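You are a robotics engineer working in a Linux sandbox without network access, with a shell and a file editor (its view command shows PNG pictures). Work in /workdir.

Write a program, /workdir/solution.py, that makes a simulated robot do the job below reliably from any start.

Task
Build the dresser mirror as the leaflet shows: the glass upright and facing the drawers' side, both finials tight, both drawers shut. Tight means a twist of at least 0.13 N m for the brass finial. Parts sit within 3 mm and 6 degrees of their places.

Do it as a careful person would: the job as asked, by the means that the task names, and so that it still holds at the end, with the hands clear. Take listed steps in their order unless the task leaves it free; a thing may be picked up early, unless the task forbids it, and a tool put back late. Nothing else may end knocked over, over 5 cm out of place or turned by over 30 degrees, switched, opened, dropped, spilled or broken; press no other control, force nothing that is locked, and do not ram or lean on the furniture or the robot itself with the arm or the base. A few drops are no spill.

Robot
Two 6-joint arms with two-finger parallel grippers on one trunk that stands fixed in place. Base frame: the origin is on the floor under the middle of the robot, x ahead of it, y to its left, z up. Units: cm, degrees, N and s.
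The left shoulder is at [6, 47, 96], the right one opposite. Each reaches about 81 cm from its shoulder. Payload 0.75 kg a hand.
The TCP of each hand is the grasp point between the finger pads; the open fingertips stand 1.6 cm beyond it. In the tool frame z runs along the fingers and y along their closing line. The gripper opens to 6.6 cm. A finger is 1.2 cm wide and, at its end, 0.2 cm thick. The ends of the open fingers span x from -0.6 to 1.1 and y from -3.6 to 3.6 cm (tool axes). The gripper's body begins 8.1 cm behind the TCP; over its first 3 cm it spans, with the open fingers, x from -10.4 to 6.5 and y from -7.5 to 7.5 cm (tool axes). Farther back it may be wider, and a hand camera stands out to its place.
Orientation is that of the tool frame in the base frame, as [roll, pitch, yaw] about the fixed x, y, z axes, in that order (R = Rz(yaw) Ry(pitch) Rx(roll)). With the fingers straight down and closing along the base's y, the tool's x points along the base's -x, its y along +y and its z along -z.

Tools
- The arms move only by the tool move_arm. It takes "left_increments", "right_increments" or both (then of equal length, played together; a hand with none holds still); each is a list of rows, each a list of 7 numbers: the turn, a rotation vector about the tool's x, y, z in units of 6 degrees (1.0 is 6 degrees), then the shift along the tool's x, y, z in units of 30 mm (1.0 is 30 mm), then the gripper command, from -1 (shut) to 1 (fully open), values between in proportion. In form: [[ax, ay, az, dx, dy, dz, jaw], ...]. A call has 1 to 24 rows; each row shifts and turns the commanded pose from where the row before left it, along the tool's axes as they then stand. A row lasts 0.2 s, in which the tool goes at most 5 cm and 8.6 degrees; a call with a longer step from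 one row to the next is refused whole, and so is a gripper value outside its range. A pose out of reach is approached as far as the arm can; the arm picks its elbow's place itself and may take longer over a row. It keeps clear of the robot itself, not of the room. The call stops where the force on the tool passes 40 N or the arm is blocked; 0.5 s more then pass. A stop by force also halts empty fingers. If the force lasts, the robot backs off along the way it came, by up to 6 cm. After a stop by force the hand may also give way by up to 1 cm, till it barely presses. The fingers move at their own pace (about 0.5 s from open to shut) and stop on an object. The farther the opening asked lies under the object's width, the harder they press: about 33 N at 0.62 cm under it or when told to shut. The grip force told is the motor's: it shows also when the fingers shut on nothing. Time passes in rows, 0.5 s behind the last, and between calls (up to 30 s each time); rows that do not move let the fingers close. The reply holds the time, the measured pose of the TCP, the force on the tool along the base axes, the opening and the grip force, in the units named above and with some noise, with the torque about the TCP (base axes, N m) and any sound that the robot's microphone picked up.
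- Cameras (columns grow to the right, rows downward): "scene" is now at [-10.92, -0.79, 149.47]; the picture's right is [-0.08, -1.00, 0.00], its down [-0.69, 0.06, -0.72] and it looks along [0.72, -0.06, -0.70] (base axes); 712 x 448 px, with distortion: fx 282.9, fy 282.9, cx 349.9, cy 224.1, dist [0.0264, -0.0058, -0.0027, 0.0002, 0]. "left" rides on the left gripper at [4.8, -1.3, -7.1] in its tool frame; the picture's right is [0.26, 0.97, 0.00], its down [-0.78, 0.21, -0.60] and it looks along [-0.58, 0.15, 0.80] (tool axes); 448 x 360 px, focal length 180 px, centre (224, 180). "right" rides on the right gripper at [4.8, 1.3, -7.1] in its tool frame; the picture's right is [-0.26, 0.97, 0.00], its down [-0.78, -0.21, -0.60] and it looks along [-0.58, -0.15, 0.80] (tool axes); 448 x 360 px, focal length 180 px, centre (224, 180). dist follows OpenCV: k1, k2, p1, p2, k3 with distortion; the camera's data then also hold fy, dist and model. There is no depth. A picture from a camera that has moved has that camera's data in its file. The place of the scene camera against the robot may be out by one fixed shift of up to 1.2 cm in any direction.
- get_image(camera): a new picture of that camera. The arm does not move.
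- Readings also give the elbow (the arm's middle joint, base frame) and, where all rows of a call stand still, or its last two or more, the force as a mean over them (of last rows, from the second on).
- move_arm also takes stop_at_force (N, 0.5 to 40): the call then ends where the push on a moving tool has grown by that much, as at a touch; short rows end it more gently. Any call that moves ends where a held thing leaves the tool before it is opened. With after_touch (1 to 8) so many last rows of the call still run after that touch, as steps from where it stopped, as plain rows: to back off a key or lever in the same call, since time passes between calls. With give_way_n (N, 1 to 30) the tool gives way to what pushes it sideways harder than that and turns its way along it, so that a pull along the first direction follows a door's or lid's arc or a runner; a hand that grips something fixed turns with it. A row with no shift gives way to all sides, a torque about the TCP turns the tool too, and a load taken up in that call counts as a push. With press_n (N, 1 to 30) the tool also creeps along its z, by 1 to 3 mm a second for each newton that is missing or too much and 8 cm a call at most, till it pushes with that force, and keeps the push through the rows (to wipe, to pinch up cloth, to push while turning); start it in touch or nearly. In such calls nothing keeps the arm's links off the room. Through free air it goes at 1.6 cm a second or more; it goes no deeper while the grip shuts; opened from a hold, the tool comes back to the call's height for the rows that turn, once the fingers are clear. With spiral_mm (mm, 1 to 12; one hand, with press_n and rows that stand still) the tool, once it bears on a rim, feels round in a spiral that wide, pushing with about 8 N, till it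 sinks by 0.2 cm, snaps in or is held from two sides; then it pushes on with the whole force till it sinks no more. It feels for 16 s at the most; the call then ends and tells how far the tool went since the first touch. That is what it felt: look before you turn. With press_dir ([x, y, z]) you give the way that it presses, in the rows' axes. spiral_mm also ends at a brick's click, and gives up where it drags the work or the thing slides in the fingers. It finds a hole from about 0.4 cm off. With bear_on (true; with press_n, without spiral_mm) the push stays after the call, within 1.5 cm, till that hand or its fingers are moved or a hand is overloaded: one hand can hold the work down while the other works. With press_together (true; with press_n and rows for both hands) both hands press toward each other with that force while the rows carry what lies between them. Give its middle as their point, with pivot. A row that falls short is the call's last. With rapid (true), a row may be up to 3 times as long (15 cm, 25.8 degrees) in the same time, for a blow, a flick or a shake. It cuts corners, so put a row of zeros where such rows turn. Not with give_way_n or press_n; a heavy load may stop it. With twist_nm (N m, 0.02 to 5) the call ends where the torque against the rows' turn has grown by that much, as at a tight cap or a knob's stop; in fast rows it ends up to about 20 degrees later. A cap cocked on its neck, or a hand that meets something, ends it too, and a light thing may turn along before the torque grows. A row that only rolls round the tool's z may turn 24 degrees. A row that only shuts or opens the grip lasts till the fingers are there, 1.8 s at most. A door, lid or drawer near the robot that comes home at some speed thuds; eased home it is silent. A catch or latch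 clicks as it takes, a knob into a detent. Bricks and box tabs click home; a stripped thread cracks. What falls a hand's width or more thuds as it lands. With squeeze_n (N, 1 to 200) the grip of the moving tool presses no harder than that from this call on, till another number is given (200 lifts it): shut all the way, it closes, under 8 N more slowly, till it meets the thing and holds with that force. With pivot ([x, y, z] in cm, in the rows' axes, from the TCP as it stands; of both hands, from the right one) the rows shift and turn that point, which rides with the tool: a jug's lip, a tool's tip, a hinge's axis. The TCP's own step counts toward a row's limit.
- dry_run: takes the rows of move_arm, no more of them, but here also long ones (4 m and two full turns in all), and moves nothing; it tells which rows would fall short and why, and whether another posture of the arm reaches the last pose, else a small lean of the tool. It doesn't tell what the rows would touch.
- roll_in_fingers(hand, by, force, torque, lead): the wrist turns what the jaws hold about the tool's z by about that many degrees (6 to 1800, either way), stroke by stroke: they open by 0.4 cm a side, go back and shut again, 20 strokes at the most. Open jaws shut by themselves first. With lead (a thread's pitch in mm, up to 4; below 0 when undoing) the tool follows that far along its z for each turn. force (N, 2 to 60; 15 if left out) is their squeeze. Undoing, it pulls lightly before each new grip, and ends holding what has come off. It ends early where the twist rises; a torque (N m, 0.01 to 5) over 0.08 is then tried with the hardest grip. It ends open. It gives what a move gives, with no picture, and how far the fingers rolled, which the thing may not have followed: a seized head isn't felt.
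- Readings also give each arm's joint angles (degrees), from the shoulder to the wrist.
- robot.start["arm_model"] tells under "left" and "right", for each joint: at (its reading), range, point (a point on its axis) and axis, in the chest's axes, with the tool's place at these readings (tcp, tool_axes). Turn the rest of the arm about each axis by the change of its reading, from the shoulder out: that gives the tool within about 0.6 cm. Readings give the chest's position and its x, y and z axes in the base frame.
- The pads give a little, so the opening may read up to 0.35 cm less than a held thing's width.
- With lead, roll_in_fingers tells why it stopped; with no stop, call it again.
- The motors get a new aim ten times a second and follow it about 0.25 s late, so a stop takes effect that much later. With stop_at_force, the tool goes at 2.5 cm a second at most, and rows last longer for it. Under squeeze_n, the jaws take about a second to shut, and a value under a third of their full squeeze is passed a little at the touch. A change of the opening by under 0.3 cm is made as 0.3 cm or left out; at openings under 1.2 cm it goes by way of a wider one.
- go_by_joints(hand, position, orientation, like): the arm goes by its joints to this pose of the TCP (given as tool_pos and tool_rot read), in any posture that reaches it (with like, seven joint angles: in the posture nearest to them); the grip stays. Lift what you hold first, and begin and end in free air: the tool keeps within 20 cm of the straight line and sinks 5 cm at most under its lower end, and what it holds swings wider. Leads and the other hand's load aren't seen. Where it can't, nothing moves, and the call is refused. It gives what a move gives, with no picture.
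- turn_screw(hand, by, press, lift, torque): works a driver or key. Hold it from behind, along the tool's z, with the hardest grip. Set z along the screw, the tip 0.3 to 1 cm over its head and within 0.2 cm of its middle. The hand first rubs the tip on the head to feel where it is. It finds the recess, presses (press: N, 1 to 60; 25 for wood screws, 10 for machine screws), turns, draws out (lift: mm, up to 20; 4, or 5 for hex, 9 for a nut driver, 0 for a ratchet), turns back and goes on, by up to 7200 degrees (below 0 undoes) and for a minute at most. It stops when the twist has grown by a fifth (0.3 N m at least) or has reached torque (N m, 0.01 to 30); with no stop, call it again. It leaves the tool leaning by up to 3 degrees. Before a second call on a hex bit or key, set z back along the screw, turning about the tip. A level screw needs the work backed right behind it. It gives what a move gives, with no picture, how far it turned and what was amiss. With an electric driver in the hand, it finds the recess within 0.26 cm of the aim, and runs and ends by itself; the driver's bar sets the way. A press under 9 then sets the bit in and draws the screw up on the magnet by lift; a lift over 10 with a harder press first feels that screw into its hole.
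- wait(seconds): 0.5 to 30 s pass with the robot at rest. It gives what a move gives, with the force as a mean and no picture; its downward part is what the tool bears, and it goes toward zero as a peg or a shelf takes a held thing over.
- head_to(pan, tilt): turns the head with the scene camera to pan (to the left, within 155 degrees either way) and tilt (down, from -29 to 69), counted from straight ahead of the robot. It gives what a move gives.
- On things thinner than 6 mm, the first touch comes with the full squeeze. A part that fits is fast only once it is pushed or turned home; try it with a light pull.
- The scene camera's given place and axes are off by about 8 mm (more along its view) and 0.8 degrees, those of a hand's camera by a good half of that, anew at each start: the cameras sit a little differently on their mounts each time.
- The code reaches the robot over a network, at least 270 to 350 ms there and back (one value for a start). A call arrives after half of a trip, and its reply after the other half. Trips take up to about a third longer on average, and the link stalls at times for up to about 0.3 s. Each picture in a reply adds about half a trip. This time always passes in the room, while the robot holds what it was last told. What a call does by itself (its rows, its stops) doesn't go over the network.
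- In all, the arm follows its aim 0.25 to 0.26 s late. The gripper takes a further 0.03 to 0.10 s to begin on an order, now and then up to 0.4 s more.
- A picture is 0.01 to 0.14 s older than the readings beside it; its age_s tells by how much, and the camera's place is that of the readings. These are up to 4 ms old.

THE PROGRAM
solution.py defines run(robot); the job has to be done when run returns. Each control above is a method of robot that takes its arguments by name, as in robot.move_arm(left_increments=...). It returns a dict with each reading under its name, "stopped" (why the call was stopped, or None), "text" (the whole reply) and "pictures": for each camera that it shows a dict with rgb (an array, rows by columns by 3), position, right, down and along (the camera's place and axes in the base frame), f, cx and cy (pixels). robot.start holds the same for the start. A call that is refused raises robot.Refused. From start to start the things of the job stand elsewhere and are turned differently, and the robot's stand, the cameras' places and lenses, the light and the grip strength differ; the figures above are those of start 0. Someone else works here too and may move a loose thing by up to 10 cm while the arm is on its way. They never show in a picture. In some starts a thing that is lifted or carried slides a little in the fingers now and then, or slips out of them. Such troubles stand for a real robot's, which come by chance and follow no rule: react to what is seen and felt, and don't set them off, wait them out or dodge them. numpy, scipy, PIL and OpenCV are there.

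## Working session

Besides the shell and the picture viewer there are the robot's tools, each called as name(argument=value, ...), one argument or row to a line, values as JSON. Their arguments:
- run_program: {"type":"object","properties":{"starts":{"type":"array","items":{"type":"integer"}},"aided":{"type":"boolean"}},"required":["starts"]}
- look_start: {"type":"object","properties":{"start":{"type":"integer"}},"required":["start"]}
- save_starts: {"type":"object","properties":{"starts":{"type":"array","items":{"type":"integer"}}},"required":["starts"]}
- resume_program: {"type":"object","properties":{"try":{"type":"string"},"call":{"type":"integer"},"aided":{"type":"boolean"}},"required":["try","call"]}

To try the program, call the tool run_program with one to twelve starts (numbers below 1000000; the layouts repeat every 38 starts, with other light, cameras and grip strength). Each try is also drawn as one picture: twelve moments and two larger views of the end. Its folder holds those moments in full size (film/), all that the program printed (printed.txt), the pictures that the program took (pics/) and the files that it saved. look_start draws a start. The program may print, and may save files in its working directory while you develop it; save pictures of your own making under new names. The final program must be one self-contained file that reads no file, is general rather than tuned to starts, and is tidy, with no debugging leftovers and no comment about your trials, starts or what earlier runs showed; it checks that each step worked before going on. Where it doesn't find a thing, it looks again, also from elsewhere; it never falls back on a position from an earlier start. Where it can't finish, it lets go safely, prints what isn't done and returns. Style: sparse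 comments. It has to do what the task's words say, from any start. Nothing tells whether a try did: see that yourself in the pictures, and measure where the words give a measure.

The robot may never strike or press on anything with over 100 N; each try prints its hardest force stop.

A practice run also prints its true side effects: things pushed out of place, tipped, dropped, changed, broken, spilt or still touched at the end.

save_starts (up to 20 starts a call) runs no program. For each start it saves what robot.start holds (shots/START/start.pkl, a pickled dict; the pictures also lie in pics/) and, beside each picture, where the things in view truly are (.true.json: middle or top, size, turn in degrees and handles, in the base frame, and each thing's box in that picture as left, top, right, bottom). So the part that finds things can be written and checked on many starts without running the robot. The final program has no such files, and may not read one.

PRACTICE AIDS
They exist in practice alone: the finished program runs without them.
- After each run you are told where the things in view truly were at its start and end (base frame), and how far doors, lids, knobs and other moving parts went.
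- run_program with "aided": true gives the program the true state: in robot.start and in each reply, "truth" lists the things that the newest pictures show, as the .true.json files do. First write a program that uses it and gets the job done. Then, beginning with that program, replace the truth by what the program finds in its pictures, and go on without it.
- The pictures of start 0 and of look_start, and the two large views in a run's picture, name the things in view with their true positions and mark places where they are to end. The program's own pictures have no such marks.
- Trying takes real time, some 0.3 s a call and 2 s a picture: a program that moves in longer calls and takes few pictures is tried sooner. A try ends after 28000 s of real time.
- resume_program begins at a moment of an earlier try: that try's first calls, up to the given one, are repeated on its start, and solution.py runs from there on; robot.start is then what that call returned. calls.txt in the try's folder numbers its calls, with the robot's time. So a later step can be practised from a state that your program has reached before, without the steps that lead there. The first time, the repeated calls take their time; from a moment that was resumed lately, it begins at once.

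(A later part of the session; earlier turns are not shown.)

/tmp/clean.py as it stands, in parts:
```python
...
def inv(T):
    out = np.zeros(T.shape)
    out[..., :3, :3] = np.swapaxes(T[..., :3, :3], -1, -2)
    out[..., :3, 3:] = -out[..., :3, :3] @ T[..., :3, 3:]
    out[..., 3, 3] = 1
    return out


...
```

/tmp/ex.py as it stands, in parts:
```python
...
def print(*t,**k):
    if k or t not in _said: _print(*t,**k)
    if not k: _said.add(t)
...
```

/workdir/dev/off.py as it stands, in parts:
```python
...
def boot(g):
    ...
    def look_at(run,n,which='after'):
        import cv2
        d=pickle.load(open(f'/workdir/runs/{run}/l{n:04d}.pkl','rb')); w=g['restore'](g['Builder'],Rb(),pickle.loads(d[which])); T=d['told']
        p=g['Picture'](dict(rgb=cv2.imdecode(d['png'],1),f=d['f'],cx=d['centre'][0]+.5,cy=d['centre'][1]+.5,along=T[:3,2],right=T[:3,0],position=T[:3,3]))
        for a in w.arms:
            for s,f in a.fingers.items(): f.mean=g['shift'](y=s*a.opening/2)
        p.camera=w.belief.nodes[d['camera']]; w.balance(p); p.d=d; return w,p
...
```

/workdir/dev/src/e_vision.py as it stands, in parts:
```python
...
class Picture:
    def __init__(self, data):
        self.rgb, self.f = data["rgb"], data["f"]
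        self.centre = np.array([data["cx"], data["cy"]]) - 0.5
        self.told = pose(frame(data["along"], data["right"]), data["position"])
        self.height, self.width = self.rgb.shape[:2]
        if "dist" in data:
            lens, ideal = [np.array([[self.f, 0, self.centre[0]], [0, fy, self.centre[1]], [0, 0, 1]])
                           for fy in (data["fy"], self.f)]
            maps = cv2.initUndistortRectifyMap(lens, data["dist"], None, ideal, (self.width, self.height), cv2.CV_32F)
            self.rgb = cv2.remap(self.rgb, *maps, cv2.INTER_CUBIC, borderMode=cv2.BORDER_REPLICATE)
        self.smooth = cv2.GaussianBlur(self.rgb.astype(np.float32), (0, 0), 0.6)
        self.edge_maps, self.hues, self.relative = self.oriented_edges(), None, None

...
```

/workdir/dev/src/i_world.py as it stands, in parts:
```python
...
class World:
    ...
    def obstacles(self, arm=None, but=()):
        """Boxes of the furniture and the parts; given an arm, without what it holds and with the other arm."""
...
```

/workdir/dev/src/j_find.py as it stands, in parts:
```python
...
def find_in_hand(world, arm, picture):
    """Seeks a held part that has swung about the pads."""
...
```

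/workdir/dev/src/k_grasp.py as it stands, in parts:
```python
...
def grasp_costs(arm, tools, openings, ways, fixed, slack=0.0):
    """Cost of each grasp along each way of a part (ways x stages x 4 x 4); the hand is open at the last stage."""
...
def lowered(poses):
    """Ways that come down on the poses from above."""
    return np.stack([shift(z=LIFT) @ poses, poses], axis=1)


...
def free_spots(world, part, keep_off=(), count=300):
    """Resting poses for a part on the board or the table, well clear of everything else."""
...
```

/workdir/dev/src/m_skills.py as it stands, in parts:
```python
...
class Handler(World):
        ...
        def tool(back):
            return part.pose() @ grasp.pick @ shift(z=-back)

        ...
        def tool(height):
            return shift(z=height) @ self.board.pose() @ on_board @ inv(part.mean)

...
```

View /tmp/m.png

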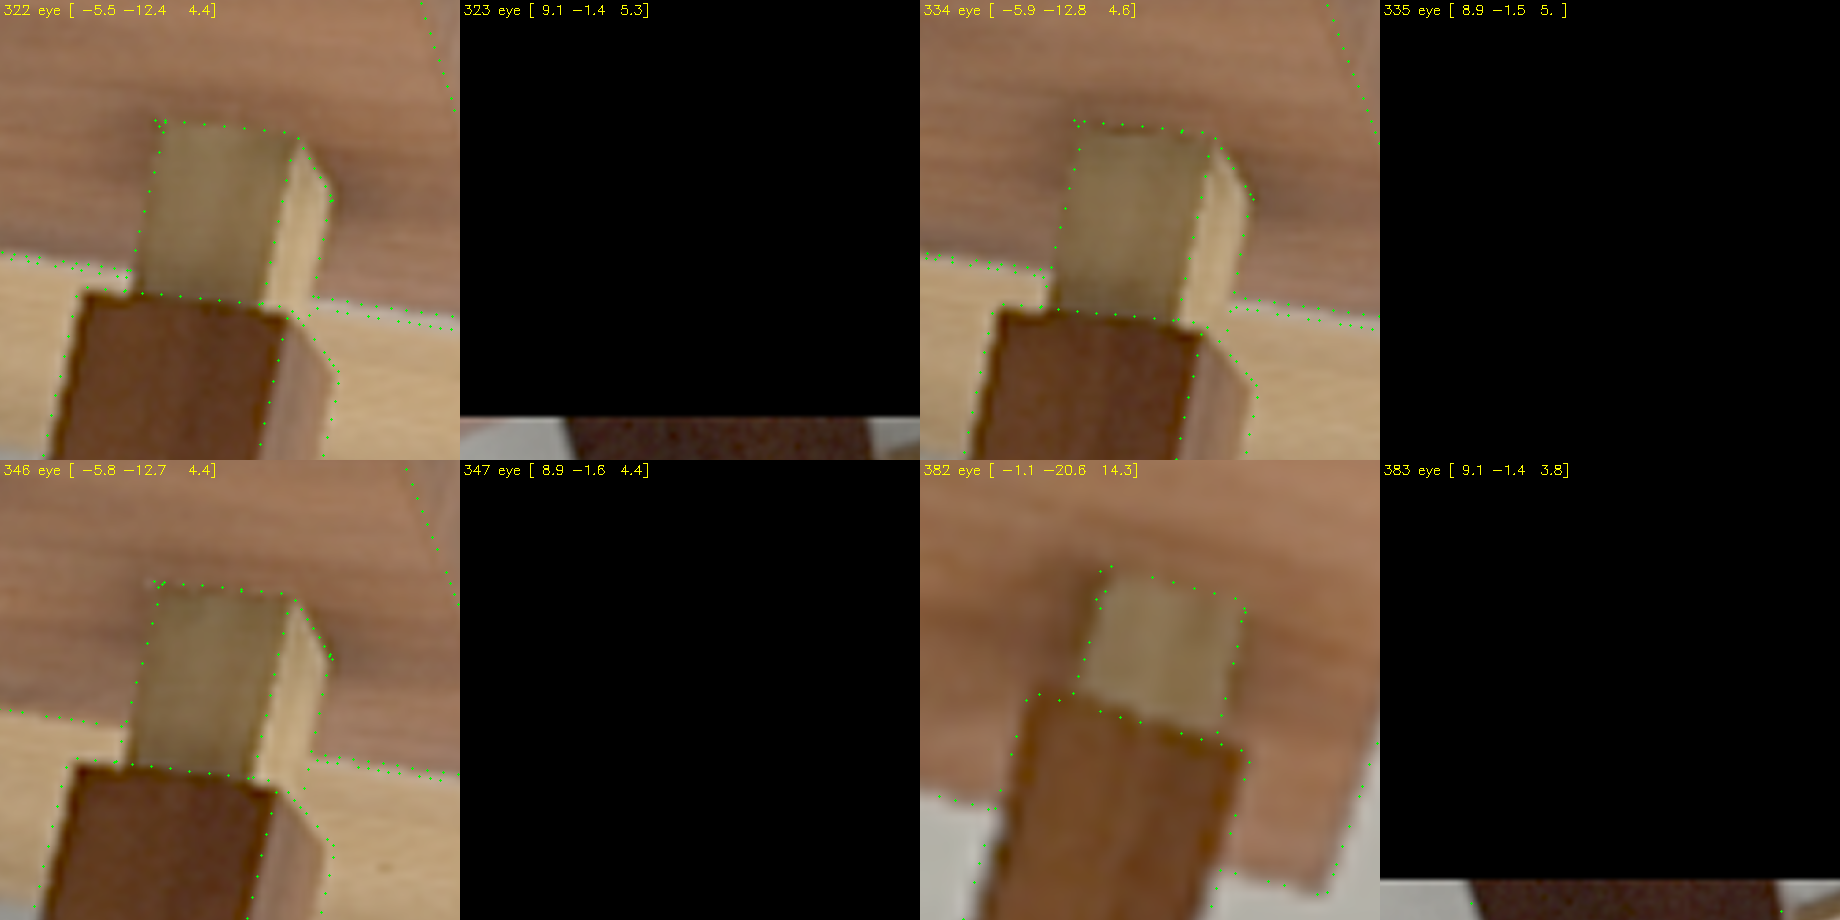

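```bash
cd /workdir/dev; cat src/g_arm.py | sed -n '1,125p'; grep -n "TROUBLE\|CHECKPOINT step" ../runs/036_start72/log.txt | cut -c1-150
```

```text
# ---------------------------------------------------------------- moving the arms

SAG = np.radians([0, 0.48, 0.3, 1.5, 0.8, 0])
FRICTION = np.radians([0.12, 0.32, 0.3, 0.13, 0.18, 0.1])
LOAD_FRICTION = np.radians([0, 0.28, 0, 0, 0, 0])


class Trouble(Exception):
    """A step could not be planned or did not work."""


class Arm:
    """Steers one arm by true joint angles, making up for its sag and friction."""

    def __init__(self, world, name):
        self.world, self.name, self.side = world, name, SIDES[name]
        belief = world.belief
        self.joints = Joints(belief, self.side)
        self.camera = Frame(belief, self.joints, camera_mount(self.side), spread6(0.3, 0.45))
        self.fingers = {s: Frame(belief, self.joints, np.eye(4), spread6((0.001, 0.02, 0.001), 0.001)) for s in BOTH}
        self.aim, self.adrift, self.lead, self.trim = None, True, np.zeros(6), np.zeros((2, 6))
        self.jaw = self.opening = FULL_OPENING
        self.held = self.grasp = self.twist = None

    def take_reading(self, reply):
        R = Rotation.from_euler("xyz", reply[self.name + "_tool_rot"], degrees=True).as_matrix()
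        coarse = np.radians(np.delete(reply[self.name + "_joint angles"], 2))
        fine = inverse(self.side, pose(R, reply[self.name + "_tool_pos"]))
        self.joints.take_reading(fine if np.abs(fine - coarse).max() < 1.5 * DEG else coarse)
        self.opening, self.twist = reply[self.name + "_grip_width"], np.dot(reply[self.name + "_moment"], R[:, 2])
        for s, finger in self.fingers.items():
            finger.mean = shift(y=s * self.opening / 2)
        if self.aim is None:
            self.aim = self.joints.read

    def angles(self):
        return self.joints.angles()

    def pose(self):
        return self.joints.pose()

    def hull(self, q):
        """Boxes round the arm and what it holds, at one or many sets of joint angles."""
        groups = [arm_boxes(self.side, q, max(self.opening, self.jaw))]
        if self.held:
            groups.append(moved(forward(self.side, q) @ self.held.mean, self.held.boxes))
        return joined(groups)

    def yielding(self, q):
        """How far each joint sags under gravity, and how far it trails for friction."""
        frames, S = links(self.side, q), screws(self.side, q)
        load = np.zeros(6)
        for joints, mass, point in ((2, 0.5, frames[2][:3, 3]), (3, 0.5, frames[3][:3, 3]),
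                                    (6, 1.0, apply(frames[6], (0, 0, -10)))):
            load[:joints] -= mass / 30 * (S[2] + np.cross(S[3:].T, point)[:, 2])[:joints]
        return SAG * load, FRICTION + LOAD_FRICTION * np.abs(load)

    def rows_to(self, aim):
        """Rows that take the command to these joint angles."""
        step = inv(forward(self.side, self.aim)) @ forward(self.side, aim)
        turned = rotvec(step[:3, :3])
        if norm(turned) > 8.4 * DEG or norm(step[:3, 3]) > 4.9:
            return self.rows_to((self.aim + aim) / 2) + self.rows_to(aim)
        self.aim = aim
        return [self.row(turned, step[:3, 3])]

    def row(self, turned=np.zeros(3), shifted=np.zeros(3)):
        return [*(turned / (6 * DEG)).tolist(), *(shifted / 3).tolist(), 2 * self.jaw / FULL_OPENING - 1]

    def play(self, rows, **options):
        """Returns why the rows were stopped, if they were."""
        return self.world.call("move_arm", **{self.name + "_increments": rows}, **options)["stopped"]

    def anchor(self):
        """Makes the command known again, as the one that keeps the arm where it is."""
        self.aim = self.joints.read - self.yielding(self.joints.read)[0] + self.trim.mean(0)
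        self.lead, self.adrift = np.zeros(6), False
        T = forward(self.side, self.aim)
        with contextlib.suppress(self.world.robot.Refused):
            self.world.call("go_by_joints", hand=self.name, position=T[:3, 3].tolist(),
                            orientation=Rotation.from_matrix(T[:3, :3]).as_euler("xyz", degrees=True).tolist(),
                            like=np.insert(np.degrees(self.aim), 2, 0).tolist())

    def follow(self, path, keep_lead=False):
        """Plays true joint angles, one set a row."""
        if self.adrift:
            self.anchor()
        rows, turning_point = [], self.joints.read
        self.trim *= math.exp(-posture_change(path[-1], self.angles()) / (90 * DEG))
        for q in np.asarray(path) - self.joints.error():
            if not keep_lead:
                moves = (np.abs(q - turning_point) > 0.05 * DEG) | ((q - turning_point) * self.lead > 0)
                self.lead = np.where(moves, np.sign(q - turning_point), self.lead)
                turning_point = np.where(moves, q, turning_point)
            sag, friction = self.yielding(q)
            rows += self.rows_to(q - sag + self.lead * friction + np.where(self.lead > 0, *self.trim))
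        rows += self.rows_to(self.aim)
        for i in range(0, len(rows), 24):
            stopped = self.play(rows[i:i + 24])
            if stopped:
                self.adrift = True
                raise Trouble(f"the {self.name} arm was {stopped.split(';')[0]}")

    def learn(self, target, gain):
        """Remembers some of how far the joints have missed target in free air."""
        miss = np.clip(target - self.angles(), -DEG, DEG)
        self.trim += gain * miss * np.where(np.array([self.lead > 0, self.lead <= 0]), 1, 0.5)

    def approach(self, target, direction, stroke):
        """Comes at joint angles along a direction. Every joint is led in, so that its friction pulls a known way."""
        back = np.linalg.solve(screws(self.side, target), np.append(-stroke * direction, np.zeros(3)))
        lead_in = np.where(back < 0, -1, 1) * np.maximum(0.45 * DEG - np.abs(back) / 2, 0)
        t = np.array([1, 0.8, 0.6, 0.45, 0.3, 0.18, 0.08, 0])
        path = target + np.outer(t, back) + np.outer(np.maximum(2 * t - 1, 0), lead_in)
        self.follow(np.vstack([self.paced([self.angles(), path[0]], 1.5, 5), path]))

    def paced(self, corners, cm=4.2, degrees=7.5):
        """Rows along straight pieces in joint space, starting and ending gently."""
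        q = np.vstack([np.linspace(a, b, 12, endpoint=False) for a, b in zip(corners, corners[1:])] + [corners[-1]])
        T = forward(self.side, q)
        turned = Rotation.from_matrix((inv(T[:-1]) @ T[1:])[:, :3, :3]).magnitude()
        cost = np.max([np.linalg.norm(np.diff(T[:, :3, 3], axis=0), axis=1) / cm, turned / (degrees * DEG),
                       np.abs(np.diff(q, axis=0)).max(1) / (1.5 * degrees * DEG)], axis=0)
        way = np.concatenate([[0], np.cumsum(cost + 1e-9)])
        count = math.ceil(way[-1] + 2.5)
27:[17] CHECKPOINT step None
178:[147] CHECKPOINT step None
195:[161] TROUBLE the upright has shifted in the fingers
233:[189] CHECKPOINT step None
234:[189] TROUBLE the upright is not in sight
285:[221] CHECKPOINT step None
289:[223] TROUBLE the upright is not where it was
290:[223] CHECKPOINT step None
294:[226] TROUBLE the upright is not where it was
300:[229] CHECKPOINT step None
397:[299] CHECKPOINT step None
458:[341] CHECKPOINT step None
541:[397] CHECKPOINT step None
580:[425] CHECKPOINT step None
598:[440] TROUBLE the right arm was stopped in row 4 (right hand): the held thing left the tool
605:[446] CHECKPOINT step None
619:[456] TROUBLE the right arm was stopped in row 6 (right hand): the held thing left the tool
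640:[475] CHECKPOINT step None
734:[560] CHECKPOINT step None
824:[644] CHECKPOINT step None
877:[682] CHECKPOINT step None
```

```bash
cd /workdir/dev; ./lg 036_start72 147 230 'CHECKPOINT\|  jaw\|  mv \|find drawer\|find fin' 170 | sed 's/np.float64//g;s/np.float32//g' | head -70
```

```text
[147] look left boa:0.93/92 pli:0.93/269 mir:0.92/140 upr:0.96/227 rai:0.86/32 dra:0.84/109  pli err[ 0.2 -0.2  0.5] t0
[147]   released [-0.02 -0.01  0.11 -0.09  0.04  0.46]
[147] plan upright left 140 cost 1.7 take 1.6 direct
[151] look left boa:0.98/212 upr:0.95/182  pli err[ 0.2 -0.2  0.5] t0
[153] look left boa:1.00/188 upr:0.98/180  pli err[ 0.2 -0.2  0.5] t0
[153]   near [-0.05  0.01 -0.05]
[154]   reached [-0.02 -0.1  -0.07]
[158] look left boa:1.00/153 upr:0.98/138  upr err[ 0.6 -0.2  0.1] t90 pli err[ 0.2 -0.2  0.5] t0
[158]   sits [ 0.02 -0.01  0.03] Support(share=(0.9753979739507959), amount=(138.2), merit=(149.06407))
[161] look left upr:0.11/133 boa:0.98/133 mir:0.93/249 rai:0.94/105  upr err[-0.   2.1 -0.3] t35 pli err[ 0.2 -0.2  0.5] t0
[161]   swung -29.999999999999996 46.635048
[161] TROUBLE the upright has shifted in the fingers
[168] look head boa:0.98/621 pli:0.86/214 mir:0.97/223 upr:0.99/77 rai:0.92/74 dra:0.96/152 dra:0.89/108 fin:0.76/38 fin:0.90/63  pli err[ 0.2 -0.2  0.5] t0
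[169] look right boa:0.97/232 pli:0.85/155 mir:0.95/243 rai:0.92/222 fin:0.77/40 fin:0.96/96  pli err[ 0.2 -0.2  0.5] t0
[169] find upright False [(37, 0.58), (35, 0.61), (34, 0.67)] [ 39.94 -10.17  81.89]  4.5s
[169] find upright False [(51, 0.59), (50, 0.65), (40, 0.53)] [ 39.94 -10.17  81.89]  5.1s
[172] look head boa:0.99/608 pli:0.84/216 mir:0.97/198 upr:0.99/77 rai:0.94/101 dra:0.91/139 dra:0.88/109 fin:0.72/37 fin:0.91/63  pli err[ 0.2 -0.2  0.5] t0
[173] look left boa:0.98/390 dra:0.93/192 dra:1.00/15  pli err[ 0.2 -0.2  0.5] t0
[174] look right boa:0.99/176 pli:0.87/194 mir:0.96/270 rai:0.96/226 dra:0.87/42 fin:0.96/32 fin:0.98/59  pli err[ 0.3 -0.2  0.5] t0
[174] find upright False [(23, 0.58), (17, 0.46), (17, 0.55)] [ 39.94 -10.17  81.89]  6.4s
[174] find upright False [(27, 0.6), (18, 0.52), (16, 0.55)] [ 39.94 -10.17  81.89]  6.2s
[177] look head boa:0.98/602 pli:0.83/214 mir:0.96/187 upr:0.99/77 rai:0.92/87 dra:0.94/140 dra:0.87/109 fin:0.74/39 fin:0.92/63  pli err[ 0.3 -0.2  0.5] t0
[178] look left boa:1.00/341 dra:0.85/152  pli err[ 0.3 -0.2  0.5] t0
[179] look right boa:0.99/229 pli:0.86/157 mir:0.99/167 rai:0.98/207 fin:0.83/38 fin:0.97/81  pli err[ 0.3 -0.2  0.5] t0
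[179] find upright False [(49, 0.63), (42, 0.61), (39, 0.6)] [ 39.94 -10.17  81.89]  7.6s
[179] find upright False [(42, 0.61), (39, 0.61), (38, 0.7)] [ 39.94 -10.17  81.89]  7.2s
[182] look head boa:0.98/601 pli:0.85/212 mir:0.97/219 upr:0.99/76 rai:0.97/122 dra:0.96/141 dra:0.88/109 fin:0.74/39 fin:0.93/63  pli err[ 0.3 -0.2  0.5] t0
[183] look left boa:0.99/373 pli:0.97/79 upr:0.81/33 dra:0.90/125 dra:0.90/280  pli err[ 0.2 -0.2  0.5] t0
[184] look right boa:0.93/201 pli:0.77/141 mir:0.97/119 rai:0.96/212 fin:0.95/41  pli err[ 0.2 -0.2  0.5] t0
[184] find upright False [(0, 0.1), (0, 0.08), (0, 0.11)] [ 39.94 -10.17  81.89]  8.3s
[184] find upright False [(0, 0.09), (0, 0.09), (0, 0.12)] [ 39.94 -10.17  81.89]  8.2s
[187] look head boa:0.98/621 pli:0.85/216 mir:0.97/220 upr:0.99/77 rai:0.96/121 dra:0.92/141 dra:0.92/110 fin:0.71/39 fin:0.91/63  pli err[ 0.2 -0.2  0.5] t0
[188] look left boa:0.94/280 dra:0.91/166  pli err[ 0.3 -0.2  0.5] t0
[189] look right boa:0.95/80 mir:0.98/191 rai:0.92/223 fin:0.61/47  pli err[ 0.3 -0.2  0.5] t0
[189] find upright False [(40, 0.6), (39, 0.58), (35, 0.7)] [ 39.95 -10.17  81.88]  6.7s
[189] find upright False [(42, 0.62), (39, 0.62), (38, 0.62)] [ 39.95 -10.17  81.88]  7.2s
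[189] TROUBLE the upright is not in sight
[195] leaflet [-38.27  21.56  -0.9   -0.15] 10996.195479550448
[195] find mirror True [(145, 0.96)] [ 58.75 -10.47  82.02]  mir err[ 0.3 -0.5  0. ] t0 0.3s
[195] find upright False [(45, 0.61), (45, 0.75), (40, 0.72)] [ 39.95 -10.27  81.82]  3.7s
[195] find rail True [(52, 0.97), (50, 0.97), (27, 0.67)] [ 47.99 -31.76  75.83]  rai err[ 0.1 -0.4  0. ] t0 2.0s
[197] look left boa:0.96/396  pli err[ 0.2 -0.2  0.5] t0
[199] look right boa:0.94/188 pli:0.87/193 mir:0.96/267 rai:0.96/223  pli err[ 0.3 -0.2  0.5] t0
[202] look head boa:0.92/684 pli:0.87/215 upr:0.99/74  pli err[ 0.2 -0.2  0.5] t0
[203] look right boa:0.56/290 pli:0.79/73  pli err[ 0.2 -0.2  0.5] t0
[203] find mirror True [(416, 0.98)] [ 58.74 -10.35  82.07]  mir err[ 0.2 -0.3  0.1] t0 0.4s
[203] find upright False [(75, 0.54), (72, 0.64), (68, 0.53)] [ 39.91 -10.2   81.88]  6.7s
[203] find rail True [(138, 0.95), (133, 0.95), (63, 0.64)] [ 48.03 -31.73  75.91]  rai err[ 0.1 -0.3  0.1] t0 3.9s
[203] find upright False [(26, 0.47), (24, 0.55), (13, 0.39)] [ 39.91 -10.2   81.88]  6.7s
[205] look head boa:0.99/613 pli:0.84/215 mir:0.96/194 upr:0.99/75 rai:0.94/124 dra:0.92/148 dra:0.93/107 fin:0.90/64 fin:0.74/38  pli err[ 0.2 -0.2  0.5] t0
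[206] look right boa:0.94/189 pli:0.84/147 mir:0.98/164 rai:0.96/220 fin:0.94/82 fin:0.99/33  pli err[ 0.2 -0.2  0.5] t0
[206] find upright False [(44, 0.68), (42, 0.59), (38, 0.56)] [ 39.93 -10.17  81.89]  6.1s
[206] find upright False [(43, 0.61), (36, 0.58), (30, 0.51)] [ 39.93 -10.17  81.89]  6.1s
[208] look head boa:0.98/616 pli:0.85/215 mir:0.97/218 upr:0.96/75 rai:0.96/122 dra:0.92/147 dra:0.93/107 fin:0.91/66 fin:0.74/39  pli err[ 0.2 -0.2  0.5] t0
[209] look right boa:0.84/117 rai:0.96/174  pli err[ 0.2 -0.2  0.5] t0
[209] find upright False [(41, 0.76), (37, 0.52), (34, 0.65)] [ 39.95 -10.19  81.91]  4.4s
[209] find upright False [(36, 0.66), (32, 0.62), (27, 0.56)] [ 39.95 -10.19  81.91]  4.9s
[212] look head boa:0.98/616 pli:0.84/215 mir:0.96/219 upr:0.97/75 rai:0.98/122 dra:0.94/147 dra:0.92/107 fin:0.90/68 fin:0.77/40  pli err[ 0.2 -0.2  0.5] t0
[213] look left boa:0.91/322 pli:1.00/30 dra:0.89/185 dra:0.84/109  pli err[ 0.2 -0.2  0.5] t0
[213] find upright False [(37, 0.72), (36, 0.73), (32, 0.67)] [ 39.96 -10.18  81.93]  4.3s
[213] find upright False [(42, 0.65), (41, 0.64), (38, 0.7)] [ 39.96 -10.18  81.93]  4.9s
[215] look head boa:0.98/614 pli:0.83/215 mir:0.97/219 upr:0.99/74 rai:0.97/122 dra:0.94/148 dra:0.94/105 fin:0.90/68 fin:0.77/40  pli err[ 0.2 -0.2  0.5] t0
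[216] look left boa:1.00/235 pli:0.96/73 mir:0.94/90 upr:0.98/55 rai:1.00/17 dra:0.96/222  pli err[ 0.3 -0.2  0.5] t0
[216] find upright False [(43, 0.66), (43, 0.64), (42, 0.64)] [ 39.97 -10.21  81.94]  5.3s
[216] find upright False [(43, 0.65), (42, 0.65), (39, 0.63)] [ 39.97 -10.21  81.94]  4.8s
[220] look head boa:0.98/616 pli:0.83/214 mir:0.97/218 upr:0.97/75 rai:0.93/118 dra:0.94/148 dra:0.93/104 fin:0.90/68 fin:0.75/40  pli err[ 0.3 -0.2  0.5] t0
[221] look right boa:0.98/204 pli:0.94/45 mir:0.97/285 rai:0.93/204 fin:0.90/85 fin:0.77/35  pli err[ 0.3 -0.2  0.5] t0
[221] find upright False [(56, 0.73), (53, 0.73), (50, 0.64)] [ 39.97 -10.21  81.94]  4.8s
[221] find upright True [(51, 0.71), (49, 0.54), (48, 0.62)] [ 39.75 -10.42  76.04]  upr err[ 0.1  0.6 -5.3] t55 4.6s
[223] look right upr:0.11/54 boa:0.78/59 pli:0.63/193 upr:0.88/36 fin:0.91/84  pli err[ 0.2 -0.2  0.5] t0
```

View /workdir/runs/036_start72/film.png

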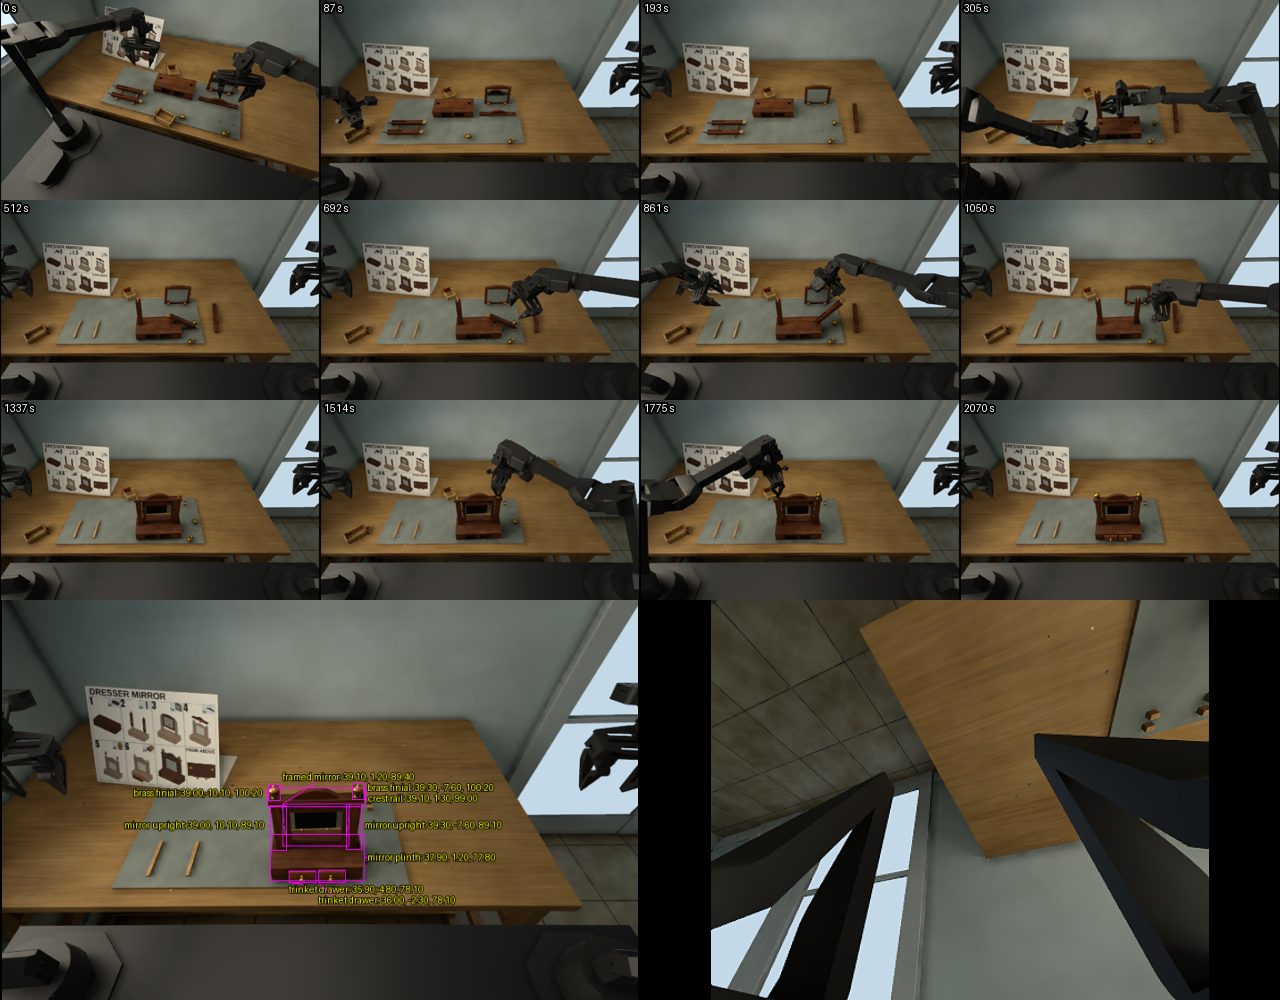

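```bash
cd /workdir/dev; ./lg 036_start72 158 167 'CHECKPOINT' 150 | sed 's/np.float64//g;s/np.float32//g'; ./lg 036_start72 223 250 'CHECKPOINT\|  mv \|  jaw' 140 | sed 's/np.float64//g;s/np.float32//g'; cat src/k_grasp.py | sed -n '/^def lowered/,$p'
```

```text
[158] look left boa:1.00/153 upr:0.98/138  upr err[ 0.6 -0.2  0.1] t90 pli err[ 0.2 -0.2  0.5] t0
[158]   sits [ 0.02 -0.01  0.03] Support(share=(0.9753979739507959), amount=(138.2), merit=(149.06407))
[160]   mv l 31 at [39.8 -7.3 96.8] miss [-0.01 -0.03 -0.05  0.07 -0.02 -0.06] F [-3.4, 3.2, 1.0] w 1.91
[161] look left upr:0.11/133 boa:0.98/133 mir:0.93/249 rai:0.94/105  upr err[-0.   2.1 -0.3] t35 pli err[ 0.2 -0.2  0.5] t0
[161]   swung -29.999999999999996 46.635048
[161] TROUBLE the upright has shifted in the fingers
[162]   mv l 23 at [39.8 -7.3 86. ] miss [-0.    0.02  0.19 -0.13 -0.26  0.03] F [1.4, -2.5, 5.1] w 1.91
[163]   jaw l 4.4 -> 4.39 0.1 [39.76 -7.28 85.88]
[165]   mv l 7 at [39.6 -3.9 89.6] miss [-0.05 -0.13  0.2  -0.13 -0.23 -0.07] F [8.0, -9.8, -3.3] w 4.39
[166]   mv l 21 at [ 32.   49.3 108.8] miss [ 0.01  0.03  0.2   0.02 -0.31 -0.17] F [6.4, 0.3, 3.8] w 4.39
[167]   mv r 13 at [ 37.3 -20.3  93.9] miss [ 0.11 -0.02  0.11 -0.01 -0.19  0.29] F [1.5, 0.0, 3.6] w 6.61
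[223] look right upr:0.11/54 boa:0.78/59 pli:0.63/193 upr:0.88/36 fin:0.91/84  pli err[ 0.2 -0.2  0.5] t0
[223] find upright True [(41, 0.64), (40, 0.61), (40, 0.64)] [ 37.18 -13.93  76.12]  upr err[-2.5 -2.9 -5.2] t55 3.3s
[223] TROUBLE the upright is not where it was
[226] look right upr:0.13/143 dra:0.48/80 boa:0.85/240 pli:0.58/140 mir:0.88/176 upr:0.97/93 rai:0.97/81 fin:0.80/158 fin:0.75/75  pli err[ 
[226] find upright False [(48, 0.57), (46, 0.57), (46, 0.58)] [ 37.14 -13.9   76.13]  3.4s
[226] TROUBLE the upright is not where it was
[228] look head boa:0.98/592 pli:0.85/215 mir:0.96/165 upr:1.00/74 rai:0.95/69 dra:0.92/147 dra:0.94/104 fin:0.88/66 fin:0.80/40  pli err[ 0
[229] look right boa:0.98/178 pli:0.76/89 mir:0.96/191 rai:0.96/183 fin:0.95/75 fin:0.65/44  pli err[ 0.2 -0.2  0.5] t0
[229] find upright False [(70, 0.59), (51, 0.55), (42, 0.53)] [ 37.14 -13.9   76.14]  5.7s
[229] find upright True [(101, 0.7), (46, 0.52), (41, 0.51)] [39.95 -9.42 82.68]  upr err[0.2 1.6 1.4] t55 5.6s
[231] look right boa:0.96/167 pli:1.00/79 mir:0.90/283 upr:0.76/143 rai:0.95/211 dra:0.95/66 fin:0.68/73  pli err[ 0.2 -0.2  0.5] t0
[231]   groove [43.3  44.18 39.2   1.94]
[233] look right boa:0.95/209 pli:0.76/145 mir:0.99/108 upr:1.00/13 upr:0.62/132 dra:1.00/22 dra:0.86/151 fin:0.90/71 fin:1.00/19  pli err[ 
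[233]   groove [71.41 52.65 37.17 -0.81]
[236] look right boa:0.82/77 pli:0.86/75 upr:0.74/150 rai:1.00/53 fin:0.95/82 fin:1.00/17  pli err[ 0.2 -0.2  0.5] t0
[236]   groove [115.61  54.27  42.25  30.59]
[236] plan upright right 83 cost 0.3 take 0.3 direct
[238] look right boa:0.98/114 pli:0.91/147 mir:0.97/78 upr:0.80/115 fin:0.84/37 fin:0.84/56  pli err[ 0.2 -0.2  0.5] t0
[240] look right boa:0.99/85 pli:0.91/138 mir:0.62/8 upr:0.77/117 fin:0.88/27 fin:0.95/79  pli err[ 0.2 -0.2  0.5] t0
[240]   near [-0.11 -0.05 -0.06]
[241]   reached [-0.02 -0.04 -0.01]
[245] look right boa:0.85/75 pli:0.99/140 mir:0.87/32 upr:0.76/91 fin:0.96/23  upr err[0.2 1.5 1.2] t56 pli err[ 0.2 -0.2  0.5] t0
[245]   sits [ 0.01 -0.02 -0.02] Support(share=(0.7618522601984565), amount=(90.69999999999999), merit=(71.625
[248] look right boa:0.96/137 pli:0.90/20 upr:1.00/59 upr:0.78/106 dra:0.94/29 dra:0.80/182  upr err[ 0.2 -0.1 -2. ] t179 pli err[ 0.2 -0.2 
[248]   sits [ 0.   -0.02  0.01] Support(share=(0.7793560606060604), amount=(105.6), merit=(87.1295))
[249]   gaze off blind 88
[250] look left upr:0.11/62 boa:0.98/277 pli:0.97/310 mir:0.94/247 upr:0.81/207 dra:0.83/84 fin:1.00/18  upr err[ 0.2 -0.1 -2. ] t179 pli er
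def lowered(poses):
    """Ways that come down on the poses from above."""
    return np.stack([shift(z=LIFT) @ poses, poses], axis=1)


def alike(part, T):
    """Poses that look the same as T, as far as the grasps tell them apart."""
    if part.kind == "finial" and abs(T[2, 2]) < 0.7:
        return pose(frame(T[:3, 2], Z), T[:3, 3]) @ spins(2, np.radians([0, -9, 9, -18, 18]))
    count = {"finial": FINIAL_HEADINGS, "rail": 2}.get(part.kind, 1)
    return T @ spins(2, np.arange(count) * 2 * math.pi / count)


def free_spots(world, part, keep_off=(), count=300):
    """Resting poses for a part on the board or the table, well clear of everything else."""
    B, rng, rests = world.board.pose(), world.rng, RESTS[part.kind]
    usual = {"upright": [0, 1], "finial": [0, 1]}.get(part.kind, [0])
    rests = rests[usual + [(rests[:, 2, :3] @ part.pose()[2, :3]).argmax()] * (part.kind != "mirror")]
    states = rng.uniform((-58, -19, 0, -math.pi), (58, 20, 0, math.pi), (40 * count, 4))
    states[::2, :2] = apply(inv(B), rng.uniform((30, -22, 0), (54, 22, 0), (20 * count, 3)))[:, :2]
    states[:, 2] = level(world, part, states)
    poses = ground_poses(states) @ rests[rng.integers(len(rests), size=len(states))]
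    outline = apply(poses, part.corners)
    footprint = states[:, None, :3] + (outline - states[:, None, :3]) * (0.6 if part.kind == "upright" else 1)
    even = np.all([level(world, part, footprint + d) == states[:, 2:3] for d in (X, -X, Y, -Y)], axis=(0, 2))
    poses = B @ poses[even & (outline[..., 1].min(1) > TABLE_SPAN[2] + 1.5)]
    poses = poses[np.linalg.norm(poses[:, None, :2, 3] - SHOULDER[:2] * [(1, 1), (1, -1)], axis=2).min(1) < 62]
    floor = apply(poses, part.shape.corners)[..., 2].min(1)
    things, halves = joined([world.obstacles(but=[part]), *keep_off])
    tops = things[:, 2, 3] + (np.abs(things[:, 2, :3]) * halves).sum(1)
    room = np.zeros(len(poses))
    for height in np.unique(floor.round()):
        here = floor.round() == height
        above = tops > floor[here].max() + 0.4
        room[here] = clearance(moved(poses[here], part.boxes), (things[above], halves[above]), 3.0)
    return poses[room > 2.2][:count]


def plan_carry(world, part, ways, keep_off=()):
    """First carry on the cheapest route that brings a part along one of the ways.

    Returns the arm, the grasp, the part's pose that the grasp refers to, and either the number of the way or a
    pose to lay the part down in for a new grasp. With keep_off, the part is only cleared away from those boxes.
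    """
    grasps, fixed = GRASPS[part.kind], world.obstacles(but=[part])

    def costs(tools, along, among, slack=0.0):
        return np.array([grasp_costs(arm, tools, grasps.opening, along, among, slack) for arm in world.arms])

    starts = alike(part, part.pose())
    take = costs(grasps.pick, lowered(starts), fixed)
    if np.isinf(take).all():
        take = costs(grasps.pick, lowered(starts), fixed, slack=0.4)
    take += grasps.cost + part.failures[:, None]
    give = costs(grasps.tool, ways, world.obstacles(but=world.parts) if keep_off else fixed)
    total, spots = take.min(1) + give.min(1), None
    for count, good_enough in ((300, 6), (1200, 14)):
        if total.min() < good_enough and (spots is not None or not keep_off):
            break
        places = free_spots(world, part, keep_off, count)
        lay = costs(grasps.tool, lowered(places), fixed)
        again = lay + grasps.cost
        onward = give.min(1)
        for _ in range(3):
            rest = np.minimum((again + onward[:, None]).min((0, 2)), 100) + 4
            onward = np.minimum(give.min(1), (lay + rest[:, None]).min(1))
        relayed = take.min(1) + (lay + rest[:, None]).min(1)
        if keep_off and spots is None or relayed.min() < total.min():
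            total, spots = relayed, places[(lay + rest[:, None]).argmin(1)]
    if total.min() > (200 if keep_off else 90):
        say('noplan', part.kind, part.middle(), 'take %.1f give %.1f' % (take.min(), give.min()))
        raise Trouble(f"no grasp brings the {part.kind} to its place")
    a, g = np.unravel_index(total.argmin(), total.shape)
    target = int(give[a, :, g].argmin()) if spots is None else spots[a, g]
    say('plan', part.kind, world.arms[a].name, g, 'cost %.1f' % total.min(), 'take %.1f' % take[a, :, g].min(), 'spot %s' % target[:3, 3] if spots is not None else 'direct')
    return world.arms[a], g, starts[take[a, :, g].argmin()], target
```

```bash
cd /workdir/dev; sed -n '1,/^def lowered/p' src/k_grasp.py; cat > /tmp/b4.py <<'E'
import sys; sys.path.insert(0,'/workdir/dev')
from off import *; boot(globals())
w,p=look_at('036_start72',161); arm=w.arms[0]; part=arm.held
g=arm.grasp; print('tool',np.round(g.tool,2),g.pinch,g.opening)
find_in_hand(w,arm,p); print(np.round(inv(part.mean),2))
for count in (300,1500):
    spots=free_spots(w,part,count=count); c=grasp_costs(arm,inv(part.mean)[None],np.array([g.opening]),lowered(spots),w.obstacles(but=[part]))[:,0]; print(len(spots),np.isfinite(c).sum(),c.min())
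    c=grasp_costs(arm,g.tool[None],np.array([g.opening]),lowered(spots),w.obstacles(but=[part]))[:,0]; print(' nominal',np.isfinite(c).sum(),c.min())
E
OMP_NUM_THREADS=1 python3 /tmp/b4.py
```

```text
# ---------------------------------------------------------------- choosing grasps

PAD_X, STAND_OFF, LIFT, FINIAL_HEADINGS, LENGTHWISE = 0.3, 5.0, 4.0, 18, 3.75
# tool: the hand's pose on the held part; pick: its pose while the fingers shut; pinch: a point of the tool
Grasp = collections.namedtuple("Grasp", "tool pick pinch width opening cost")


def grasps_about(point, closing, width, cost=0.0, depth=1.1, slack=2.4, angles=range(0, 360, 15), lean=0):
    """Grasps that pinch at a point from all round the closing line."""
    ahead = -Z if abs(closing[2]) < 0.5 else -X
    base = pose(frame(ahead, np.cross(closing, ahead)), point)
    pinch = np.array([PAD_X, 0, depth])
    return [Grasp(*[base @ turn(Y, angle * DEG) @ turn(X, a * DEG) @ turn(Z, flip) @ shift(*-pinch) for a in (0, lean)],
                  pinch, width, min(width + slack + abs(lean) / 20, FULL_OPENING), cost)
            for angle in angles for flip in (0, math.pi)]


def grasp_set(kind, *families):
    """The grasps whose way in is not blocked by the part itself, as a Grasp of arrays."""
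    grasps = Grasp(*map(np.array, zip(*itertools.chain(*families))))
    if kind is None:
        return grasps
    hands = hand_boxes(grasps.pick[:, None] @ shifts(np.outer((0, -1.5, -3, -STAND_OFF), Z)), grasps.opening[:, None])
    return nth(grasps, clearance(hands, boxes_of(SHAPES[kind])).min(1) > 0.3)


def nth(grasps, i):
    return Grasp(*[a[i] for a in grasps])


GRASPS = {
    "plinth": grasp_set(None, *[
        grasps_about((s * x, y, PLINTH_TOP - 0.3), closing, width, abs(angle) / 20, 1.4, 1.1, (angle,))
        for s in BOTH for x, y, closing, width in ((10.36, MORTISE_Y, X, 1.68), (MORTISE_X, 3.56, Y, 3.28))
        for angle in (0, -7, 7, -14, 14, -20, 20)]),
    "upright": grasp_set("upright", *[grasps_about((0, 0, z), Y, 2.0, (z - 6) ** 2 / 30 + depth / 2, depth)
                                      for z in (4.5, 7, 10, 13.5) for depth in (0.5, 1.15)],
                         grasps_about((0, 0, 6), X, 2.2, 0.8, 1.15)),
    "mirror": grasp_set("mirror", *[
        grasps_about((x, 0, 13.0), Y, 1.28, abs(x) / 5 + abs(lean) / 7, 0.9, angles=range(-60, 61, 10), lean=lean)
        for x in (-3, 0, 3) for lean in (0, -8, 8, -16, 16, -24, 24)]),
    "rail": grasp_set("rail", grasps_about((0, 0, 2.75), Y, 1.16, 0, 1.0, angles=range(-80, 81, 10)),
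                      *[grasps_about((s * 6.5, 0, 0.75), Y, 2.4, 2, 1.45) for s in BOTH],
                      *[grasps_about((s * 6.3, 0, 0.55), Z, RAIL_BASE, 6, 1.2, 1.2) for s in BOTH]),
    "drawer": grasp_set("drawer", *[grasps_about((s * 2.685, y, 2.1), X, 0.4, y / 3, 1.0, 1.8)
                                    for s in BOTH for y in (2.0, 2.6, 3.4)],
                        grasps_about((0, 2.8, 2.0), X, 5.77, 5, 0.8),
                        *[grasps_about((x, y, z), Y, width, cost, depth, 1.8, range(-50, 51, 10)) for x in (-0.9, 0, 0.9)
                          for y, z, width, cost, depth in ((8.22, 2.4, 0.43, 3, 1.2), (-0.32, 3.0, 0.64, 5, 1.5))]),
    "finial": grasp_set("finial", grasps_about((0, 0, FINIAL_BELT), Y, 2.4, 0, 0.5, angles=(0,)),
                        *[grasps_about((0, 0, FINIAL_BELT), Y, 2.4, cost, depth, slack, range(30, 150, 15))
                          for cost, depth, slack in ((0, 1.1, 2.2), (1, 1.3, 1.1))],
                        *[grasps_about(R @ (0.3, 0.4 * s, 0) + 1.9 * Z, R @ Z, LENGTHWISE, 9, 1.3, 2.4,
                                       s * np.array([5, 20, 32, 37, 40, 43, 46, 50]))
                          for R in spins(0, np.radians(range(-56, 57, 14)))[:, :3, :3] for s in BOTH]),
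}
# The edges of the open fingers on a drawer's front, astride its knob.
PUSHES = np.array([pose(frame((0, math.sin(a), -math.cos(a)), Y), (0, -0.63, 1.9)) @ shift(-0.81, 0, -1.65)
                   for a in np.radians([11, 9, 13, 7, 16, 4])])
PUSH_OPENING = 3.2


def grasp_costs(arm, tools, openings, ways, fixed, slack=0.0):
    """Cost of each grasp along each way of a part (ways x stages x 4 x 4); the hand is open at the last stage."""
    def room_at(q, opening):
        poses, halves = arm_boxes(arm.side, q, opening)
        halves[-BULKY:] -= slack
        return clearance((poses, halves), fixed, 1.0)

    costs = np.full((len(ways), len(tools)), np.inf)
    i, j = np.nonzero(np.einsum("wk,gk->wg", ways[:, -1, 2, :3], tools[:, :3, 2]) < 0.1)
    stages = [(k, 0) for k in range(ways.shape[1])][::-1] + [(-1, STAND_OFF / 2)]
    q = np.zeros((0, len(i), 6))
    for k, back in stages:
        step = inverse(arm.side, ways[i, k] @ tools[j] @ shift(z=-back))
        q = np.concatenate([q, step[None]])
        ok = np.isfinite(strain(step)) & (np.abs(step - q[0]).max(1) < 1.2)
        i, j, q = i[ok], j[ok], q[:, ok]
    if len(i):
        room = room_at(q[0], openings[j])
        i, j, q, room = i[room > 0.1], j[room > 0.1], q[:, room > 0.1], room[room > 0.1]
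    if len(i):
        on_the_way = room_at(q[1:], openings[j]).min(0)
        costs[i, j] = np.where(on_the_way > 0.2, strain(q).mean(0) + strain(q).max(0) + 2 - room - on_the_way, np.inf)
    return costs


def lowered(poses):
tool [[ 0.71  0.   -0.71  0.6 ]
 [ 0.   -1.    0.   -0.  ]
 [-0.71 -0.   -0.71 11.03]
 [ 0.    0.    0.    1.  ]] [0.3  0.   1.15] 4.4
[161]   swung -29.999999999999996 46.64874
[[ 0.98 -0.01 -0.2   1.21]
 [-0.01 -1.    0.    0.02]
 [-0.2  -0.   -0.98 11.85]
 [ 0.    0.    0.    1.  ]]
300 0 inf
 nominal 3 0.8738329701442966
1500 0 inf
 nominal 16 0.8738329701443259
```

```bash
cd /workdir/dev; ./lg 036_start72 425 475 'CHECKPOINT\|  mv \| look ' 150 | sed 's/np.float64//g;s/np.float32//g' | head -40; echo; n=$(grep -m1 TROUBLE ../runs/036_start58/log.txt | sed 's/\[\([0-9]*\).*/\1/'); ./lg 036_start58 $((n-14)) $((n+40)) 'CHECKPOINT\| look \|  mv ' 150 | sed 's/np.float64//g;s/np.float32//g'
```

```text
[425]   released [ 0.06  0.02  0.09  0.37  0.37 -0.01]
[429] find finial True [(192, 0.93), (139, 0.8), (121, 0.71)] [ 31.46 -14.96  76.19]  fin err[ 0.2 -0.2  0.1] t90 1.1s
[429] plan finial right 11 cost 0.6 take 0.6 direct
[434]   near [0.07 0.11 0.11]
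[435]   reached [ 0.03 -0.07  0.  ]
[436]   jaw r 0.0 -> 2.27 33.1 [ 31.21 -14.55  77.31]
[439]   sits [-0.11 -0.02  0.03] Support(share=(0.9455017301038061), amount=(115.6), merit=(52.850937))
[440] move_arm  | stopped in row 4 (right hand): the held thing left the tool; the commanded pose is now the measured one 
[440] TROUBLE the right arm was stopped in row 4 (right hand): the held thing left the tool
[441]   jaw r 4.6 -> 4.59 0.0 [ 31.13 -14.39  89.87]
[446] find finial True [(52, 0.95), (25, 0.67), (24, 0.66)] [ 32.81 -14.69  76.18]  fin err[ 0.2 -0.2  0.1] t90 1.9s
[448] find finial True [(176, 0.9), (120, 0.76), (120, 0.69)] [ 46.04 -18.67  76.18]  fin err[ 0.1 -0.2 -0.1] t129 1.1s
[448] plan finial right 10 cost 0.6 take 0.6 direct
[452]   near [ 0.07 -0.01 -0.06]
[453]   reached [-0.08 -0.02 -0.01]
[454]   jaw r 0.0 -> 2.29 31.1 [ 45.85 -18.61  77.22]
[456] move_arm  | stopped in row 6 (right hand): the held thing left the tool; the commanded pose is now the measured one 
[456] TROUBLE the right arm was stopped in row 6 (right hand): the held thing left the tool
[457]   jaw r 4.6 -> 4.64 0.1 [ 45.74 -18.71  81.03]
[465] leaflet [-38.62  21.85  -0.9   -0.19] 10663.866536216954
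[472]   inspect upright Support(share=(0.8481455563331003), amount=(142.89999999999998), merit=(74.84283))
[475] find drawer True [(204, 0.92), (201, 0.93), (128, 0.91)] [37.33 62.92 75.86]  dra err[ 0.4 -0.3  0.1] t0 6.7s
[475] find drawer True [(39, 0.93), (39, 0.89), (27, 0.94)] [66.5  19.53 76.44]  dra err[ 0.1 -0.6  0.1] t6 4.5s
[475] find finial False [(20, 0.8), (19, 0.82), (18, 0.86)] [ 32.72 -14.81  76.2 ]  1.7s
[475] find finial True [(20, 0.89), (19, 0.78), (18, 0.79)] [ 44.01 -19.24  76.19]  fin err[-0.1 -0.3  0.1] t90 1.7s
[475] find finial True [(16, 0.94), (12, 0.81), (12, 0.76)] [ 32.7  -14.76  76.19]  fin err[ 0.1 -0.3  0.1] t90 1.7s

[128]   jaw r 4.4 -> 4.45 0.0 [41.9  10.36 88.15]
[132]   released [ 0.    0.01  0.03  0.01 -0.01  1.31]
[132] plan upright left 93 cost 7.1 take 0.6 spot [51.48 71.39 75.17]
[138]   near [ 0.08 -0.06 -0.09]
[139]   reached [ 0.08 -0.01  0.2 ]
[140]   jaw l 0.0 -> 1.9 23.1 [46.89 38.87 77.79]
[142] move_arm  | stopped in row 6 (left hand): the held thing left the tool; the commanded pose is now the measured one 
[142] TROUBLE the left arm was stopped in row 6 (left hand): the held thing left the tool
[143]   jaw l 4.4 -> 4.45 0.1 [46.8  38.86 81.47]
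[148] find upright True [(155, 0.94), (0, 0.08)] [47.02 40.46 76.86]  upr err[ 0.6 -0.   0.1] t90 0.7s
[151]   groove [162.3   52.07 111.45  88.77]
[154]   groove [274.64  94.19 182.93 131.09]
[156]   groove [449.04 223.64 314.31 220.14]
[156] plan upright left 93 cost 7.3 take 0.6 spot [53.62 33.32 76.09]
[160]   near [ 0.01  0.04 -0.17]
[161]   reached [ 0.06 -0.08  0.1 ]
[162]   jaw l 0.0 -> 1.9 23.6 [46.94 38.73 77.83]
[165]   sits [-0.11 -0.04 -0.17] Support(share=(0.9974853310980722), amount=(119.29999999999998), merit=(123.251236))
[170]   jaw l 4.4 -> 4.41 0.0 [54.44 40.14 77.2 ]
[173] plan upright left 140 cost 2.0 take 2.0 direct
[178]   near [-0.06  0.04 -0.1 ]
[179]   reached [ 0.01  0.   -0.06]
[180]   jaw l 0.0 -> 1.94 22.9 [54.96 44.4  76.69]
```

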